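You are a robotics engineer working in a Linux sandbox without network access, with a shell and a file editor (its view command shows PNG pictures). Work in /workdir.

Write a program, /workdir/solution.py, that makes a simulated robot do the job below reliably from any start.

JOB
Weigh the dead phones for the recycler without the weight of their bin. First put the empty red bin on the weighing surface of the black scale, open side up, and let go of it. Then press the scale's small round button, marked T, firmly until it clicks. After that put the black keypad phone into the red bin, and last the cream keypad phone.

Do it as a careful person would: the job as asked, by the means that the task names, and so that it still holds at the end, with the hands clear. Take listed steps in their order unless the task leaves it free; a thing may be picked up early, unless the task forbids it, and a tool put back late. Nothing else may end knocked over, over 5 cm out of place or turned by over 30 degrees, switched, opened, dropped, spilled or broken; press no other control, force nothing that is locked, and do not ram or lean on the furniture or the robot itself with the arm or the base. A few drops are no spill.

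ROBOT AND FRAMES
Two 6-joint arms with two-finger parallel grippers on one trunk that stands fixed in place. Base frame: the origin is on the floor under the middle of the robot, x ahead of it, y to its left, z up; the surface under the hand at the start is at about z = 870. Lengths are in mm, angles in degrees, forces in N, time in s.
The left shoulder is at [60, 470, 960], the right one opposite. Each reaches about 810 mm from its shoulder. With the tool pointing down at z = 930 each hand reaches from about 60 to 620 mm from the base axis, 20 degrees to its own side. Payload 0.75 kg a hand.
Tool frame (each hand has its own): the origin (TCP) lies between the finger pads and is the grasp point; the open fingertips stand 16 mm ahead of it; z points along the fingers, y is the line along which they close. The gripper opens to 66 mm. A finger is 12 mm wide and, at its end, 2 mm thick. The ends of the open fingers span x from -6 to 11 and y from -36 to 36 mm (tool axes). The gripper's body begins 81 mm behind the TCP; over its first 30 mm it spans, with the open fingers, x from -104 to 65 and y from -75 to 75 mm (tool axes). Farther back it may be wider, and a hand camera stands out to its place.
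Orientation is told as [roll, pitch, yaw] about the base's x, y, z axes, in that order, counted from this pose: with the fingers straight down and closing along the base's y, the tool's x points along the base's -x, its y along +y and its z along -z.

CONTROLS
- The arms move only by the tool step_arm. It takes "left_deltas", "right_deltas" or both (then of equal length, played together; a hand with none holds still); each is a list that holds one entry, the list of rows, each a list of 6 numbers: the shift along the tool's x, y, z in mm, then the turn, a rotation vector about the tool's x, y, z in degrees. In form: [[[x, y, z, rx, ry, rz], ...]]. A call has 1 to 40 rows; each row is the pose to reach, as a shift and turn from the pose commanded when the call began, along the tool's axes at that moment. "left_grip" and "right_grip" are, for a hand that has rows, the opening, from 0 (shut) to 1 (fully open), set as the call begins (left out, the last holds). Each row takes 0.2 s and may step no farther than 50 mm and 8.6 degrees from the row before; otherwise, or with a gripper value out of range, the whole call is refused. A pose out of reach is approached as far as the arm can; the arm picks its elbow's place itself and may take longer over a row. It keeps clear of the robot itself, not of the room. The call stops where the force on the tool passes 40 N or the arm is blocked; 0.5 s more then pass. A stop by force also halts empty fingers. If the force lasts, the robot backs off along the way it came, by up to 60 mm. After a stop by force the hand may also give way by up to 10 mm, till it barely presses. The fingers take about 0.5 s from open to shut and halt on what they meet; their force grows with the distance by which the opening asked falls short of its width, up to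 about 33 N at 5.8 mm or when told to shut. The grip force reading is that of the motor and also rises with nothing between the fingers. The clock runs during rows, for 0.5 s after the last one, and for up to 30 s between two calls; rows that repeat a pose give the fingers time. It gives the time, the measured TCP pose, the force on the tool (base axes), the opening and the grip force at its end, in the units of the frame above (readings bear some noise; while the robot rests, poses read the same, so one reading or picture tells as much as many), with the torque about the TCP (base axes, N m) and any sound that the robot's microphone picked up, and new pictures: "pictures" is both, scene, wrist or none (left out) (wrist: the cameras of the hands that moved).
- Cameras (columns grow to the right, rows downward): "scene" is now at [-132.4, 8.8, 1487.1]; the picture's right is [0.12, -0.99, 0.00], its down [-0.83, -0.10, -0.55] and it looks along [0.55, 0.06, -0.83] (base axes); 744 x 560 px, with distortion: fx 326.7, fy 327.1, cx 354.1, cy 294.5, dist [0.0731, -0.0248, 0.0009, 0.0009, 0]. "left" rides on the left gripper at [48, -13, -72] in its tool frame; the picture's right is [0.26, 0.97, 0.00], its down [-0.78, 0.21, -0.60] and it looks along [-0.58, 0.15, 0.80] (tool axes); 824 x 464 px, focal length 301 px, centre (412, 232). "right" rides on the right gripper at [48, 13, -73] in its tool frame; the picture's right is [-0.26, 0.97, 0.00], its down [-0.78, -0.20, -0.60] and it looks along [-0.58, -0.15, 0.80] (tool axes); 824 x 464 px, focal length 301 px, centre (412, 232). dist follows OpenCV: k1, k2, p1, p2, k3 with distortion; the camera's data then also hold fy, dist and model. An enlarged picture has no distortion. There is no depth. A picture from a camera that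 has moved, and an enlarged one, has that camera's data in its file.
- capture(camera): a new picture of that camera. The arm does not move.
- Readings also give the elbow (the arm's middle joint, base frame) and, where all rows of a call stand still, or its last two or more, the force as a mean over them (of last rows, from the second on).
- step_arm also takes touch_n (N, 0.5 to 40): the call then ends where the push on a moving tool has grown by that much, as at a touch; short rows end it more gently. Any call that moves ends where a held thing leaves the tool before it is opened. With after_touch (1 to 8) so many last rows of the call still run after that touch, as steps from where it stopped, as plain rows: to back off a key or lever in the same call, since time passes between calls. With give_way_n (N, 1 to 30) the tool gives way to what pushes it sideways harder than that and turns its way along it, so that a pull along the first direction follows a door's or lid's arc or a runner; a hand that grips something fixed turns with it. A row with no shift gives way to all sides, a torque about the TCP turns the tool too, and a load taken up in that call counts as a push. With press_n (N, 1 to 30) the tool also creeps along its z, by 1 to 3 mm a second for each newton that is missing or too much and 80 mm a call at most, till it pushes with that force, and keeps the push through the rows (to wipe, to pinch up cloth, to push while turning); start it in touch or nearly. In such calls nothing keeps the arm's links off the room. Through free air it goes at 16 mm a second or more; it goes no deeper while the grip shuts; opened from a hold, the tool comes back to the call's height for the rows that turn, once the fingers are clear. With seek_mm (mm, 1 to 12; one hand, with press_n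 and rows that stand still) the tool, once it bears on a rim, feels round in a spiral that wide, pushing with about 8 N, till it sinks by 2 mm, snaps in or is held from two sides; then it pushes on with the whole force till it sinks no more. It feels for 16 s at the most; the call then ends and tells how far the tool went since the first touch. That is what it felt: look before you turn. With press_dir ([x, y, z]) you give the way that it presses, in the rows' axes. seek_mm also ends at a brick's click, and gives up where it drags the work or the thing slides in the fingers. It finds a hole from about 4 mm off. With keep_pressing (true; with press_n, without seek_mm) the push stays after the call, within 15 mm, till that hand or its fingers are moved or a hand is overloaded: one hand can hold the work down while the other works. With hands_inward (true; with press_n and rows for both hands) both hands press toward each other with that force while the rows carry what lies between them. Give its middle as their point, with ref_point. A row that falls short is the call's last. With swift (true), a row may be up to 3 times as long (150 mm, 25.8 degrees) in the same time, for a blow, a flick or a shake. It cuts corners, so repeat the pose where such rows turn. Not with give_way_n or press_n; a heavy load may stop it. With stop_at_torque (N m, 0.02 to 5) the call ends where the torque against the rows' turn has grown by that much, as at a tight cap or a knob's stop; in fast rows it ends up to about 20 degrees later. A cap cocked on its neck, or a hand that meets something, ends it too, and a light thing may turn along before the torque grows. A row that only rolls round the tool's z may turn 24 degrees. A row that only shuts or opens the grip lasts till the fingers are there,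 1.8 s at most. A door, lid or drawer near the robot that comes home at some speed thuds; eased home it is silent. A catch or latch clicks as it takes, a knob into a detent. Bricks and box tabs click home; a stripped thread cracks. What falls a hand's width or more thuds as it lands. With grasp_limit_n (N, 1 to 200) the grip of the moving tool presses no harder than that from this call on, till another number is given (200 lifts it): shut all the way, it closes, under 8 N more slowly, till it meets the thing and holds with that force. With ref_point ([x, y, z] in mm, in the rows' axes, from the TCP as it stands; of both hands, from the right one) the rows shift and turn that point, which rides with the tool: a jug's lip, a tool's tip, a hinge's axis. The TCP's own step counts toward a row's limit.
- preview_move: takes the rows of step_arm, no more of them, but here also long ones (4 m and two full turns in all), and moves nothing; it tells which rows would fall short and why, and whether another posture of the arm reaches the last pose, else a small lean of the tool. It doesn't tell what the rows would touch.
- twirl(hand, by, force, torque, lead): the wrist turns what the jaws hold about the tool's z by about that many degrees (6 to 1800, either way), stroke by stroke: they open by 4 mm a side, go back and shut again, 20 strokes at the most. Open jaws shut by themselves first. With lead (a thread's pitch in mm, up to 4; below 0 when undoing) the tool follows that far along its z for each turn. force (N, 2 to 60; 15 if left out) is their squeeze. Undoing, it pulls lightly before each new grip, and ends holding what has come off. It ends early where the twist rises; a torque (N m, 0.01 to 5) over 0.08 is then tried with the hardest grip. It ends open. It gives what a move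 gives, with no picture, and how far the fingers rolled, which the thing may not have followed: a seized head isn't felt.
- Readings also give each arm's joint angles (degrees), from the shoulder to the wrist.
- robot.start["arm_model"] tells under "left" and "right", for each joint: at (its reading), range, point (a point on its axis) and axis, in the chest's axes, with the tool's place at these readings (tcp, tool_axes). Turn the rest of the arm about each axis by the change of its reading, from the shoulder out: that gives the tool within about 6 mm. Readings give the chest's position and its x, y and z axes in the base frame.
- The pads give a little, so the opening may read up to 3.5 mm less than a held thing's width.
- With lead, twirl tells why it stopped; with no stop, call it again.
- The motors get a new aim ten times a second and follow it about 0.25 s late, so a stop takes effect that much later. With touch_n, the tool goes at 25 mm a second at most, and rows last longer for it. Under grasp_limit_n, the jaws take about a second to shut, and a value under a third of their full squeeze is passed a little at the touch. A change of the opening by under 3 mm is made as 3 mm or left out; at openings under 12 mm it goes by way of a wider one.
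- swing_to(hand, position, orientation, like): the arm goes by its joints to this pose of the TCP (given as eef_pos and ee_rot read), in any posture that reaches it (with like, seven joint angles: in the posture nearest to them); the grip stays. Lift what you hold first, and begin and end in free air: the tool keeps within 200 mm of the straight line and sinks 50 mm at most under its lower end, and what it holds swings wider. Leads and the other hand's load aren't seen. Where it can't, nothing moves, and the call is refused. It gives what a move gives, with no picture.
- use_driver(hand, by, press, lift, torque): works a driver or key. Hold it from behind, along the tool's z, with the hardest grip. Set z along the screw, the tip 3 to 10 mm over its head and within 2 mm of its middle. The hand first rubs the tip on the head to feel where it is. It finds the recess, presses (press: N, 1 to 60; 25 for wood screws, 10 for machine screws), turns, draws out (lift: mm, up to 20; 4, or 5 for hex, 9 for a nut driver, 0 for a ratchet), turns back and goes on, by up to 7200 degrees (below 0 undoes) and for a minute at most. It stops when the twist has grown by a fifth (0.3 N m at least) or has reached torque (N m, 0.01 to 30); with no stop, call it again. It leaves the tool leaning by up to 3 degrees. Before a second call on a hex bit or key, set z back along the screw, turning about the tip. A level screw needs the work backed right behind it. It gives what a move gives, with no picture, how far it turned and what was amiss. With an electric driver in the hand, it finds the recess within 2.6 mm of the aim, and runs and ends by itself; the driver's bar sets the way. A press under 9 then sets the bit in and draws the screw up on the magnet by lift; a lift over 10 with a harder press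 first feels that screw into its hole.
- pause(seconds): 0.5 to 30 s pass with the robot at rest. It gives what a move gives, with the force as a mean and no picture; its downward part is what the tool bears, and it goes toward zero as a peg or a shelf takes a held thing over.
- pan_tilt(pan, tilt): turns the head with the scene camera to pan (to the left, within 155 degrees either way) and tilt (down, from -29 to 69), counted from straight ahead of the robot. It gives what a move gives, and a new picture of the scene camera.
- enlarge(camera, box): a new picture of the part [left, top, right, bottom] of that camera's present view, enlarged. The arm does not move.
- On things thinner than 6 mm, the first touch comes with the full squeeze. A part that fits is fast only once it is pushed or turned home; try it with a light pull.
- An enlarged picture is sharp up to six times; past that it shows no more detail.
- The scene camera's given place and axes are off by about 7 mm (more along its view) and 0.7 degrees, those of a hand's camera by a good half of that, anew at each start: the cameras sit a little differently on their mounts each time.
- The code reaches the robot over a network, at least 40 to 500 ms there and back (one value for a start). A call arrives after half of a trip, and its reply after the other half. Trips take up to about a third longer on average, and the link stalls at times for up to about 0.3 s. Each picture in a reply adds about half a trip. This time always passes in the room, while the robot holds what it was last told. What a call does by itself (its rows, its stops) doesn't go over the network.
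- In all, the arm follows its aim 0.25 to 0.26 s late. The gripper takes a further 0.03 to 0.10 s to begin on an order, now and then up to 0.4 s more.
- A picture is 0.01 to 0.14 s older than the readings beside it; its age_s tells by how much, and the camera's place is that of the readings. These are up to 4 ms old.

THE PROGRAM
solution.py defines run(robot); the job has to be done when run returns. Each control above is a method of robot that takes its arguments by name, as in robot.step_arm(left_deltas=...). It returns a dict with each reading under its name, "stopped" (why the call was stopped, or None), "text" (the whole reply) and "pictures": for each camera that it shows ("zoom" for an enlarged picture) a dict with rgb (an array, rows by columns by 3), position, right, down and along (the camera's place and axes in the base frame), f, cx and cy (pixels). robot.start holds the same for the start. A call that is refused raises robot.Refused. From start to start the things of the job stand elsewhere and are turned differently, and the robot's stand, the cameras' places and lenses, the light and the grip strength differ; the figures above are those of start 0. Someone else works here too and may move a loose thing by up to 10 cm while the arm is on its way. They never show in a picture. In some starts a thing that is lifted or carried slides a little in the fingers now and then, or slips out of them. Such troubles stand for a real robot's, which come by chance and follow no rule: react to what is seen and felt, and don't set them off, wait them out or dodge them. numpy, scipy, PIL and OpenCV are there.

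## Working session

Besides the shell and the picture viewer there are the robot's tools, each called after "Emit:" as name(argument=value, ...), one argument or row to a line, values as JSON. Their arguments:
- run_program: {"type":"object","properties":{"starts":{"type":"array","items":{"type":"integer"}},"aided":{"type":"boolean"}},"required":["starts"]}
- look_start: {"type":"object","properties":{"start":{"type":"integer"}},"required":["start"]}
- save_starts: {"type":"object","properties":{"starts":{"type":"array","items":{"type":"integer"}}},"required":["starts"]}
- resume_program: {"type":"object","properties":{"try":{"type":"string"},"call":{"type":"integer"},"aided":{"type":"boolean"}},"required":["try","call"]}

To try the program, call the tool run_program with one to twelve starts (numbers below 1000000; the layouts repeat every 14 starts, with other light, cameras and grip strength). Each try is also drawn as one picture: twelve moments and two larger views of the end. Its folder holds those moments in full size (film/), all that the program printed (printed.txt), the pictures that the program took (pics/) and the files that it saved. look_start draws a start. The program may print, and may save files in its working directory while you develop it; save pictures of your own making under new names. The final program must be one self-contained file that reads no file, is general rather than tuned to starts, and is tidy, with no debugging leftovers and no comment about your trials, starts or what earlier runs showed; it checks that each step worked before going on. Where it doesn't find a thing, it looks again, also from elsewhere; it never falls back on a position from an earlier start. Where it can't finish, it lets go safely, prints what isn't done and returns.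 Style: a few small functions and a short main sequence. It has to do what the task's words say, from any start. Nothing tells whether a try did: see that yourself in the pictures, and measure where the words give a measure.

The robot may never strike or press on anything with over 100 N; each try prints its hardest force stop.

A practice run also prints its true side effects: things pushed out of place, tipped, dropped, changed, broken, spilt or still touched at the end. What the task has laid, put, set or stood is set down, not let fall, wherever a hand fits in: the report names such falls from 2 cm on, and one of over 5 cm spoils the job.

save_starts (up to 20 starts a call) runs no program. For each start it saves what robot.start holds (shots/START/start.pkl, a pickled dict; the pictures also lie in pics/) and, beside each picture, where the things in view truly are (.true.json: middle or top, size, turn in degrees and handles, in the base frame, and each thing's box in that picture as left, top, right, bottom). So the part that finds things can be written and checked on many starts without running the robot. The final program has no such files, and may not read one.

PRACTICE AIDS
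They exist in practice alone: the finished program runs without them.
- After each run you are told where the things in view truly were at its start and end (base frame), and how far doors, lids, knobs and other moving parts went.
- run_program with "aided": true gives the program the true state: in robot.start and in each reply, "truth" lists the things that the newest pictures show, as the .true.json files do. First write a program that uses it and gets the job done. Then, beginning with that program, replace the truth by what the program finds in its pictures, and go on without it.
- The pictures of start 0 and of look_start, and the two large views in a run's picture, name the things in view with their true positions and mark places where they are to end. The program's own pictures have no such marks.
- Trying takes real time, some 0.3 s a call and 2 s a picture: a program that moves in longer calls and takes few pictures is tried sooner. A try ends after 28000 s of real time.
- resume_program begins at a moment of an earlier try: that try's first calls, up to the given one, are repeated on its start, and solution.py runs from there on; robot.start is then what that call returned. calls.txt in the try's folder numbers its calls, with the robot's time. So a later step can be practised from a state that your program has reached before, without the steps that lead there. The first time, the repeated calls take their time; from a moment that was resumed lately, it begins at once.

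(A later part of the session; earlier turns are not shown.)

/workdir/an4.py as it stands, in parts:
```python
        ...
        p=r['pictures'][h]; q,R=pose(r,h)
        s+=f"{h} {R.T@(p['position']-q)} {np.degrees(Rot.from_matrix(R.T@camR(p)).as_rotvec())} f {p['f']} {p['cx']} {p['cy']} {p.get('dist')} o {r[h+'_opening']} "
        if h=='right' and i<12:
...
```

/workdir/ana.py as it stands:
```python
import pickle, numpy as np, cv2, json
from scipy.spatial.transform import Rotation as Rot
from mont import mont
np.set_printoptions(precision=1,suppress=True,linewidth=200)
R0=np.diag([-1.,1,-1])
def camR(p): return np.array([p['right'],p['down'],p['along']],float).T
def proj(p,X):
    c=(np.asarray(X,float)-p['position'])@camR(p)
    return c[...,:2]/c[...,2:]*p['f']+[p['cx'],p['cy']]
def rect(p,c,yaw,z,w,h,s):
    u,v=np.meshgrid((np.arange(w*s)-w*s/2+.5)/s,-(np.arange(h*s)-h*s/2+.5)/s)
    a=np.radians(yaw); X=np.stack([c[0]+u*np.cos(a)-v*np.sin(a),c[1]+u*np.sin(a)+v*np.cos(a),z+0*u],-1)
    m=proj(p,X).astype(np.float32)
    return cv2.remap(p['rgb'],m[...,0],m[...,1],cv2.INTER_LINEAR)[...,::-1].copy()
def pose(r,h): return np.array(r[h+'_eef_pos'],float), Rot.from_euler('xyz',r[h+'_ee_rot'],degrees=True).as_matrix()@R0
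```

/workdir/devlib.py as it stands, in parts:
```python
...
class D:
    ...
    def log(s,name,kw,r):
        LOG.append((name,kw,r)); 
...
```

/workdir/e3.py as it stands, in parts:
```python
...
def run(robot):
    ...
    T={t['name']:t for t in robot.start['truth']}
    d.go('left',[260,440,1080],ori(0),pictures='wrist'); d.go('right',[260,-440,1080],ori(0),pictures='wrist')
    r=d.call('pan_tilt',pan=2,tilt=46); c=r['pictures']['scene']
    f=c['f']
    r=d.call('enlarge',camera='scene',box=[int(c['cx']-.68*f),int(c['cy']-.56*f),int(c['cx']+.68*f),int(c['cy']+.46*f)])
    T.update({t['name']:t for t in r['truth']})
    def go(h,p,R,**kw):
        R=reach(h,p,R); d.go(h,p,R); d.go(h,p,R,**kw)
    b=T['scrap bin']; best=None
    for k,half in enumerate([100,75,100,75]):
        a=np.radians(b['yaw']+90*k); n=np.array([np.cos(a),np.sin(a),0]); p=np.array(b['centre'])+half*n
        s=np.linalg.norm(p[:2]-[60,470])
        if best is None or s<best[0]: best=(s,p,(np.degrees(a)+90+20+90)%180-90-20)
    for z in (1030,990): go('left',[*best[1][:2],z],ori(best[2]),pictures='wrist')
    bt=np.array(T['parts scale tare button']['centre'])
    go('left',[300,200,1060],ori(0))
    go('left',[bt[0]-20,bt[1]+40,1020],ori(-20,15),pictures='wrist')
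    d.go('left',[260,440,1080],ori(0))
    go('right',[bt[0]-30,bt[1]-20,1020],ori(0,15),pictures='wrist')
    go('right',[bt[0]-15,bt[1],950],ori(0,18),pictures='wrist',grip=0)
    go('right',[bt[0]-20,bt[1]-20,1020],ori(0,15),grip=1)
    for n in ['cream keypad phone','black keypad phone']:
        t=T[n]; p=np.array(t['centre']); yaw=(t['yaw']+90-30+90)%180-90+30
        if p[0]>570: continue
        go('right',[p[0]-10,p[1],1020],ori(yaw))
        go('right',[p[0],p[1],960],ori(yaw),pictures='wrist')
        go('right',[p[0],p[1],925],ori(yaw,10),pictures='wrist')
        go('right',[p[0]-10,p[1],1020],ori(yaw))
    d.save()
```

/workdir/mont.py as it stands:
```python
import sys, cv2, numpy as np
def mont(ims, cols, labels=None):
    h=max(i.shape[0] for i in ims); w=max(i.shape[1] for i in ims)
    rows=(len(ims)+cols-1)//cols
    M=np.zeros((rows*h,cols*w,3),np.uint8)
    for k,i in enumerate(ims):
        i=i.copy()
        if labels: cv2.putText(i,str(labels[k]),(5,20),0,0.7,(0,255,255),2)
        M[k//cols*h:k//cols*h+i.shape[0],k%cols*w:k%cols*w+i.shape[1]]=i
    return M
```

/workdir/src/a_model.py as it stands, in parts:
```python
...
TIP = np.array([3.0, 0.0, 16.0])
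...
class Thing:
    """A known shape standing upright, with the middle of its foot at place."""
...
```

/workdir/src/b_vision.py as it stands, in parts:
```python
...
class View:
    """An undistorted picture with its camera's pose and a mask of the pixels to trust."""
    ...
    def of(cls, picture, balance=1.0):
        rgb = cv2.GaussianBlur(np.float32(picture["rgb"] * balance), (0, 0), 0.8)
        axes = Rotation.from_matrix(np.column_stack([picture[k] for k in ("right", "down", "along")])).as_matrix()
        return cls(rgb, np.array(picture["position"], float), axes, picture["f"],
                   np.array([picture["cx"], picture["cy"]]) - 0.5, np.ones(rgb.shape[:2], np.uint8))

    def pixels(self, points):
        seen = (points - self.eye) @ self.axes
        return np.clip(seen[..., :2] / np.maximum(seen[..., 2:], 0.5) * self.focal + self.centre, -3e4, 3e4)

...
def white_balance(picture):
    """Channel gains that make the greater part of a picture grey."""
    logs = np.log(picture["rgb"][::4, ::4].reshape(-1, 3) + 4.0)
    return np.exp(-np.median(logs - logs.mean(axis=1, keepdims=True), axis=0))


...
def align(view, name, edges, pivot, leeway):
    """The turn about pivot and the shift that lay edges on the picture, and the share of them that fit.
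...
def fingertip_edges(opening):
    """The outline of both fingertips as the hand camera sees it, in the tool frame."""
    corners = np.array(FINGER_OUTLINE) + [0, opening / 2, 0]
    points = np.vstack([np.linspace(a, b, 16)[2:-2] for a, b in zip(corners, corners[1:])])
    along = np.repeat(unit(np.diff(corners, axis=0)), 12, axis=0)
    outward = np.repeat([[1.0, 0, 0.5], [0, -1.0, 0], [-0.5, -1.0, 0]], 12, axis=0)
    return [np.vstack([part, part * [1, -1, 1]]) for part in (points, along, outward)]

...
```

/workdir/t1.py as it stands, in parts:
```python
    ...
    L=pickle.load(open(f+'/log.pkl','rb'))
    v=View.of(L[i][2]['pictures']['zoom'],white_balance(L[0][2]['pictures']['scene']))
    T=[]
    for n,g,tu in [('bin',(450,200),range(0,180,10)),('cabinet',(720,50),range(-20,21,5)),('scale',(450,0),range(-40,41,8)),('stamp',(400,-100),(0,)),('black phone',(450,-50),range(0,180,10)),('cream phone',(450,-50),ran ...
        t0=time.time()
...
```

```bash
cd /workdir; cat > an5.py <<'E'
from ana import *
import sys
def fk(m,q):
    R=np.eye(3); t=np.zeros(3)
    for j in range(7):
        a=np.array(m['axis'][j]);
        if not a.any(): continue
        Q=Rot.from_rotvec(a/np.linalg.norm(a)*(q[j]-m['at'][j]),degrees=True).as_matrix(); c=np.array(m['point'][j])
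        t=t+R@(c-Q@c); R=R@Q
    return R@np.array(m['tcp'])+t+[0,0,960], R@np.array(m['tool_axes']).T
from scipy.optimize import least_squares
idx=[0,1,3,4,5,6]
def ik(m,p,R,q0):
    def f(x):
        q=np.array(q0,float); q[idx]=x; a,B=fk(m,q)
        return np.r_[a-p,200*Rot.from_matrix(B@R.T).as_rotvec()]
    return least_squares(f,np.array(q0)[idx]).x
if __name__=='__main__':
  for s in sys.argv[1:]:
    L=pickle.load(open(f'runs/004_start{s}/log.pkl','rb')); st=L[0][2]
    for h in ['right']:
        m=st['arm_model'][h]; p,R=pose(st,h); qprev=np.array(st[h+'_joint angles'])[idx]
        P=np.array(m['point'])
        print(s,h,np.linalg.norm(P[3]-P[1]),np.linalg.norm(P[5]-P[3]),np.linalg.norm(P[5]-m['tcp']))
        for i,(n,kw,r) in enumerate(L):
            if h+'_deltas' not in kw: continue
            d=np.array(kw[h+'_deltas'][0][-1]); p=p+R@d[:3]; R=R@Rot.from_rotvec(d[3:],degrees=True).as_matrix()
            q=r[h+'_joint angles']; a,B=pose(r,h)
            qc=ik(m,p,R,q); qm=ik(m,a,B,q)
            with np.printoptions(precision=2): print(i,'lag',qc-qm,'dq',np.round(qm-qprev,1),'fkerr',np.round(np.linalg.norm(fk(m,q)[0]-a),1))
            qprev=qm
            if r['stopped']: break
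E
python3 an5.py 16 21
```

```text
16 right 305.88635144445396 299.9797826520981 199.71702481260832
2 lag [ 1.06 -0.98  0.46 -0.59 -0.11  1.21] dq [-52.2 -40.8  56.2   0.6 -15.6 -52.3] fkerr 0.4
14 lag [ 0.05  1.24 -0.9  -0.46  0.06  0.26] dq [ 52.7  39.3 -28.8 -14.3 -18.5  54.9] fkerr 0.2
15 lag [-0.35  0.85 -0.57  0.2  -0.03 -0.38] dq [-0.3  1.4 -1.3 -0.1  0.   0. ] fkerr 0.7
16 lag [-0.01  0.83  0.7  -0.53 -1.04  0.25] dq [  0.1   6.1   3.8  -2.6 -11.    3.5] fkerr 0.6
17 lag [-0.03  0.66  0.26 -0.13 -0.37  0.11] dq [ 0.3  0.2  1.7 -1.2 -1.7  0.8] fkerr 0.4
18 lag [-0.33 -1.59 -0.85  0.34  0.59 -0.49] dq [-1.6 -3.5 -5.3  4.1 11.8 -5.6] fkerr 0.7
19 lag [-0.09 -1.26 -1.09  0.13  0.49 -0.07] dq [-0.6 -2.4 -1.   0.7  1.1 -1. ] fkerr 0.4
20 lag [ 0.14  0.72 -0.71 -0.56  0.38 -0.1 ] dq [ -23.8   -5.7    3.9   14.1    7.4 -144.3] fkerr 0.5
21 lag [ 0.18  0.75 -0.52 -0.35  0.24  0.23] dq [ 0.5  1.9 -0.  -1.6  0.1 -0.1] fkerr 0.3
22 lag [-0.2   0.83 -0.19 -0.12  0.31  0.15] dq [ -0.4   3.5   6.5  -0.  -10.5  -0.4] fkerr 0.3
23 lag [-0.08  0.54  0.02 -0.33  0.4   0.03] dq [-0.5  0.4  0.1  0.5 -0.   0. ] fkerr 0.3
24 lag [-0.19  0.64  0.26  0.02 -0.27  0.03] dq [-4.6  1.6  4.7 10.1 -5.7 -8.9] fkerr 0.4
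25 lag [-0.05  0.5   0.1   0.02 -0.28  0.12] dq [-0.2  0.3  0.4  0.5 -0.6 -0.2] fkerr 0.5
26 lag [ 0.45 -1.51 -0.7  -0.57  0.51  0.35] dq [  5.2  -3.9 -10.6 -10.2  15.9   9.6] fkerr 0.4
27 lag [ 0.36 -1.74 -0.26 -0.53 -0.01  0.43] dq [ 0.6 -1.7 -1.3 -0.7  1.3  0.1] fkerr 0.4
28 lag [ 0.32  0.4  -0.47 -0.61  0.04  0.29] dq [ -4.8  29.1 -49.    0.4   7.6 170.3] fkerr 0.3
29 lag [ 0.23  0.19  0.46 -0.57 -0.16  0.19] dq [ 0.2  2.2 -0.7 -0.3 -0.   0.2] fkerr 0.2
30 lag [-0.01  0.59  0.1  -0.49 -0.18 -0.07] dq [-0.4  6.2  0.  -0.  -0.7 -0.3] fkerr 0.3
31 lag [-0.12  0.54 -0.37 -0.4  -0.25 -0.35] dq [-0.1  0.5  0.  -0.   0.1  0. ] fkerr 0.6
32 lag [ 0.19  0.02  1.1  -0.79 -0.52  0.47] dq [ 3.1  3.   0.6 -9.6 -2.   2.1] fkerr 0.8
33 lag [ 0.18 -0.66  1.2  -0.49 -0.42  0.38] dq [ 0.3  0.2  1.3 -0.7 -0.3  0.9] fkerr 0.6
34 lag [-0.04 -2.73  0.65 -0.27 -0.77 -0.05] dq [-2.7 -8.  -0.5 10.1  3.  -2.4] fkerr 0.5
35 lag [ 0.21 -2.08  0.6  -0.46 -0.55 -0.09] dq [-0.6 -2.8 -0.2  0.5 -0.6 -0.3] fkerr 0.3
21 right 305.88097358286274 299.9420944115714 199.80462957599357
2 lag [ 0.39 -0.7   0.46 -0.   -0.46  0.39] dq [  8.2  -9.7  22.7   0.1 -12.7   8.4] fkerr 0.5
14 lag [ 0.05 -0.   -0.87  0.38  0.17 -0.1 ] dq [ 58.6  70.5 -76.1 -15.2 -11.8  56.7] fkerr 0.8
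15 lag [-0.12 -0.56 -0.24  0.97 -0.3  -0.07] dq [ 0.1  0.4 -0.9  0.2  0.4 -0.2] fkerr 0.6
16 lag [ 0.04 -0.11 -0.17  0.24 -0.32  0.48] dq [ 0.   6.6  0.2 -1.4 -6.6  1.6] fkerr 0.4
17 lag [-0.11 -0.61  0.61  0.63 -0.52  0.13] dq [ 0.2  0.8 -0.3 -1.1 -0.   1. ] fkerr 0.5
18 lag [-0.38 -2.61 -0.16  0.85  0.34 -0.27] dq [-1.1 -5.8  1.6  3.   3.9 -3. ] fkerr 0.4
19 lag [-0.29 -2.97  0.17  0.61 -0.23 -0.05] dq [-0.3 -1.4 -1.5  0.4  1.6 -0.6] fkerr 0.5
20 lag [-0.45 -2.03  0.94  0.87 -0.59 -0.42] dq [-11.2  -3.    0.4  14.5   9.3 -22.9] fkerr 0.6
21 lag [-0.23 -1.12  0.94  0.62 -0.69 -0.04] dq [-0.1 -0.1  0.6 -0.1 -0.2 -0.5] fkerr 0.9
22 lag [-0.35 -0.17  0.55  0.68 -0.56 -0.09] dq [-0.4  5.7  1.  -0.3 -1.6 -0.4] fkerr 0.9
23 lag [-0.39 -0.23  0.44  0.73 -0.48 -0.13] dq [-0.2  0.9 -0.1  0.  -0.  -0. ] fkerr 0.3
24 lag [ 0.05 -2.97  1.07  0.16 -1.01  0.34] dq [  1.9  -0.5  12.1  -6.2 -11.5   2.7] fkerr 0.4
25 lag [-0.09 -2.85  0.67  0.65 -0.52  0.08] dq [ 0.5 -3.   1.3 -1.1 -1.1  0.8] fkerr 0.3
26 lag [-0.48 -1.73 -1.5   1.21  0.91 -0.36] dq [ -1.4  -3.7 -11.6   6.9  12.5  -2.3] fkerr 0.4
27 lag [-0.41 -0.25 -1.36  0.74  0.66 -0.36] dq [-0.3  0.  -3.1  0.9  2.1 -0.4] fkerr 0.6
28 lag [-0.32 -0.38  0.28  0.28 -0.18 -0.41] dq [-19.8   1.8  -1.5   0.3   1.7 -16.7] fkerr 0.5
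29 lag [-0.15 -1.22  0.98  0.45 -0.58 -0.5 ] dq [-0.   0.2  1.3 -0.9 -0.6  0. ] fkerr 0.4
30 lag [-0.24  0.2  -0.32  0.51 -0.08 -0.06] dq [-0.3  4.4  1.   0.1 -1.6 -1.1] fkerr 0.3
31 lag [-0.31 -0.13 -0.11  0.62  0.13  0.23] dq [-0.1  1.7 -1.5  0.   0.3  0.1] fkerr 0.6
32 lag [ 0.05 -2.71  0.96  0.23 -0.95  0.45] dq [  1.1  -3.8  17.4  -3.8 -16.    2.2] fkerr 0.4
33 lag [ 0.04 -2.39  0.44  0.18 -0.4   0.25] dq [ 0.3 -2.9  1.6 -0.4 -1.6  0.5] fkerr 0.6
34 lag [-0.42 -1.81 -0.52  0.81  0.37 -0.34] dq [ -0.5  -1.1 -16.3   3.7  17.5  -1.3] fkerr 0.3
35 lag [-0.4  -0.77  0.07  0.84 -0.09 -0.16] dq [-0.4 -0.1 -2.1  0.6  1.5 -0.7] fkerr 0.5
```

```bash
cd /workdir; cat > an6.py <<'E'
from an5 import *
def jac(m,q):
    p,R=fk(m,q); J=[]
    for j in idx:
        q2=np.array(q,float); q2[j]+=0.01; a,B=fk(m,q2)
        J.append(np.r_[(a-p)/1000,Rot.from_matrix(B@R.T).as_rotvec()]/np.radians(0.01))
    return np.array(J)
for s in [15,16,19,21]:
  L=pickle.load(open(f'runs/004_start{s}/log.pkl','rb')); st=L[0][2]; h='right'; m=st['arm_model'][h]
  for hyp in (0,1):
    p,R=pose(st,h); Rm=R; lag=[];tau=[]
    for i,(n,kw,r) in enumerate(L):
        if h+'_deltas' not in kw: continue
        d=np.array(kw[h+'_deltas'][0][-1]); A=R if hyp==0 else Rm
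        p=p+A@d[:3]; R=Rot.from_rotvec(A@d[3:],degrees=True).as_matrix()@R
        q=r[h+'_joint angles']; a,Rm=pose(r,h)
        lag.append(ik(m,p,R,q)-ik(m,a,Rm,q)); tau.append(jac(m,q)@np.r_[r[h+'_wrist_force'],r[h+'_torque']])
    lag=np.array(lag);tau=np.array(tau); o=[]
    for j in range(6):
        c=np.polyfit(tau[:,j],lag[:,j],1); o.append(f'{c[0]:.2f},{c[1]:.2f} sd {np.std(lag[:,j]-np.polyval(c,tau[:,j])):.2f} |t|{np.abs(tau[:,j]).max():.1f}')
    print(s,hyp,' | '.join(o))
E
python3 an6.py
```

```text
15 0 -0.15,0.03 sd 0.18 |t|1.5 | -0.07,-0.18 sd 1.21 |t|4.6 | -0.09,0.08 sd 0.34 |t|7.7 | 0.27,-0.31 sd 0.27 |t|0.6 | 0.07,-0.18 sd 0.31 |t|6.2 | -4.19,0.05 sd 0.24 |t|0.1
15 1 -0.20,-0.04 sd 0.14 |t|1.5 | 0.09,0.70 sd 2.16 |t|4.6 | -0.34,-2.32 sd 2.48 |t|7.7 | -0.06,0.31 sd 0.47 |t|0.6 | 0.28,1.71 sd 1.57 |t|6.2 | -5.73,0.35 sd 0.29 |t|0.1
16 0 -0.08,0.08 sd 0.29 |t|1.2 | -0.15,-0.10 sd 1.04 |t|4.6 | -0.13,0.07 sd 0.41 |t|7.5 | 0.58,-0.35 sd 0.26 |t|0.5 | 0.04,-0.11 sd 0.40 |t|6.4 | -4.83,0.11 sd 0.28 |t|0.1
16 1 -0.16,0.22 sd 0.25 |t|1.2 | -0.19,1.28 sd 1.28 |t|4.6 | -0.10,-2.60 sd 1.53 |t|7.5 | 0.31,-0.02 sd 0.34 |t|0.5 | 0.05,2.60 sd 1.94 |t|6.4 | -4.94,0.61 sd 0.33 |t|0.1
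19 0 -0.18,-0.05 sd 0.15 |t|1.8 | -0.04,-1.28 sd 1.09 |t|4.2 | -0.03,0.45 sd 0.70 |t|6.8 | 0.19,0.41 sd 0.19 |t|0.6 | 0.01,-0.40 sd 0.47 |t|5.7 | -3.72,0.05 sd 0.17 |t|0.1
19 1 0.05,0.24 sd 0.53 |t|1.8 | 0.01,-0.74 sd 1.66 |t|4.2 | -0.10,-0.44 sd 2.36 |t|6.8 | -2.69,-0.24 sd 1.28 |t|0.6 | 0.05,0.52 sd 1.66 |t|5.7 | -1.18,0.76 sd 0.67 |t|0.1
21 0 -0.18,-0.20 sd 0.20 |t|1.6 | 0.05,-1.26 sd 1.07 |t|3.9 | -0.11,0.17 sd 0.52 |t|6.5 | 0.16,0.57 sd 0.29 |t|0.3 | 0.07,-0.25 sd 0.40 |t|5.5 | -5.91,-0.00 sd 0.24 |t|0.1
21 1 -0.21,-0.25 sd 0.22 |t|1.6 | 0.39,-0.43 sd 1.78 |t|3.9 | -0.43,-1.95 sd 3.07 |t|6.5 | 0.19,0.84 sd 0.38 |t|0.3 | 0.22,1.13 sd 1.92 |t|5.5 | -1.75,0.65 sd 0.34 |t|0.1
```

```bash
cd /workdir; cat > t2.py <<'E'
from t1 import *
from scipy.optimize import least_squares
import ana
NM={'scrap bin':('bin',90),'parts scale':('scale',90),'black keypad phone':('black phone',90),'cream keypad phone':('cream phone',90),'rubber stamp':('stamp',90)}
def truth(r):
    T={}
    for t in r['truth']:
        if t['name'] in NM:
            n,o=NM[t['name']]; T[n]=Thing(n,np.array([*t['centre'][:2],t['foot_top_z'][0]]),t['yaw']+o)
    return T
def toolview(r,h,bal):
    v=View.of(r['pictures'][h],bal); p,R=ana.pose(r,h)
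    return replace(v,eye=R.T@(v.eye-p),axes=R.T@v.axes)
S=[15,16,18,19,21,22,23]
LG={s:pickle.load(open(f'runs/004_start{s}/log.pkl','rb')) for s in S}
if __name__=='__main__':
  ims=[]
  for s in S:
    L=LG[s]
    for h in ['left','right']:
        bal=white_balance(L[0][2]['pictures'][h]); o=[]
        for i,(n,kw,r) in enumerate(L):
            if h in r.get('pictures',{}) and r[h+'_opening']>60:
                v=toolview(r,h,bal); e=fingertip_edges(r[h+'_opening'])
                R,t,q=align(v,'fingers',e,TIP,np.array([.3,.3,.3,4,4,4]))
                o.append(f'{t} {q:.2f}')
                if i in (1,2) and len(ims)<8:
                    im=np.uint8(np.clip(v.rgb*1.5,0,255))[...,::-1]; im=cv2.resize(im[90:330,170:680],None,fx=1.8,fy=1.8,interpolation=cv2.INTER_CUBIC)
                    for p in v.pixels((e[0]-TIP)@R.T+TIP+t): cv2.circle(im,tuple(np.int32(((p-[170,90]+.5)*1.8-.5)*16)),16,(0,255,0),-1,cv2.LINE_AA,4)
                    ims.append(im)
        print(s,h,' '.join(o))
  cv2.imwrite('v/a.jpg',mont(ims[:6],2))
E
python3 t2.py
```

```text
15 left [ 3.  -4.6 -0.4] 0.50 [ 2.  -2.5  3.9] 0.44 [ 0.6 -4.4 -1. ] 0.15 [ 3.1  4.4 -0.3] 0.28 [ 1.  -1.8  0.9] 0.15
15 right [1.8 1.9 0.2] 0.35 [ 3.3  2.6 -1.4] 0.53 [1.7 0.5 0.8] 0.26 [ 2.1  2.2 -1.3] 0.49 [ 2.9  2.8 -1.2] 0.53
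16 left [-3.   0.9 -1.6] 0.49 [-3.1  1.1 -1.6] 0.51 [-0.7  0.7 -1.8] 0.65 [-3.1  0.8 -1.9] 0.49 [-1.   0.6 -1.4] 0.49
16 right [5.1 0.8 1. ] 0.39 [6.2 1.8 0.5] 0.49 [4.8 0.2 2.2] 0.24 [3.5 0.1 0.2] 0.33 [3.5 0.3 0.1] 0.29 [6.  1.8 0.2] 0.50 [6.  1.8 0.4] 0.51
18 left [-1.1 -1.1  0.5] 0.44 [-1.1 -1.5  2.5] 0.49 [-1.2 -1.8  2.8] 0.50 [-1.5 -1.6  2.5] 0.51 [-1.  -1.2  0.6] 0.35
18 right [ 1.6 -2.5  4.5] 0.44 [ 2.7  0.3 -1.3] 0.51 [ 1.8 -0.4  1. ] 0.29 [ 2.3  0.5 -0.5] 0.44 [ 2.4  0.2 -1. ] 0.51 [ 2.7  0.3 -1. ] 0.53 [ 3.   1.1 -2.1] 0.46
19 left [ 2.7 -2.3  3.2] 0.68 [ 2.5 -2.3 -0.4] 0.46 [ 2.5 -2.8 -0.3] 0.50 [ 2.5 -2.4 -0.6] 0.49 [ 2.5 -2.8 -1.8] 0.36
19 right [ 0.  -0.  -0.5] 0.50 [ 0.1  0.1 -0.6] 0.50 [ 0.2 -0.2 -0.6] 0.39 [-0.1 -1.   0.8] 0.50 [-0.1 -1.2  0.7] 0.50 [ 0.3 -0.1 -0.8] 0.50 [ 0.2 -0.9  0.5] 0.51
21 left [1.8 0.9 0.9] 0.07 [ 2.  -0.7  0.7] 0.19 [ 2.  -0.7  0.8] 0.18 [ 1.9 -0.7  0.7] 0.18 [ 2.2 -0.5  0.3] 0.21
21 right [0.2 0.8 3.3] 0.54 [0.4 0.9 3. ] 0.53 [ 1.4  1.2 -1.2] 0.42 [0.7 0.3 0.8] 0.47 [0.1 0.5 3.4] 0.54 [0.1 0.7 3.5] 0.53 [0.3 0.7 3.3] 0.54
22 left [ 1.6 -3.1  1.3] 0.53 [ 1.6 -3.   1.3] 0.54 [ 2.4 -2.4 -0.7] 0.46 [ 2.8 -2.5 -0.8] 0.53 [ 2.6 -2.7 -1.3] 0.43
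22 right [-0.2 -1.5  0.2] 0.31 [ 0.9 -0.1 -1.9] 0.56 [ 0.4 -1.2 -0.3] 0.33 [ 0.8 -0.5 -2.2] 0.53 [ 1.1 -0.1 -2. ] 0.51 [ 0.9 -0.3 -2. ] 0.49 [ 1.  -0.7 -2.1] 0.50
23 left [0.9 0.4 2.3] 0.53 [1.1 0.5 2.1] 0.51 [1.7 0.6 2.3] 0.35 [ 1.6 -0.1  0.9] 0.53 [ 2.7  0.3 -1.9] 0.39
23 right [ 2.7 -3.2  0.3] 0.33 [ 2.  -1.7 -2.3] 0.58 [ 2.5 -3.1 -0.4] 0.36 [ 1.5 -1.8 -2.6] 0.53 [ 1.4 -1.9 -2.4] 0.50 [ 2.7 -1.4 -2.5] 0.57 [ 1.7 -1.6 -2.2] 0.54
```

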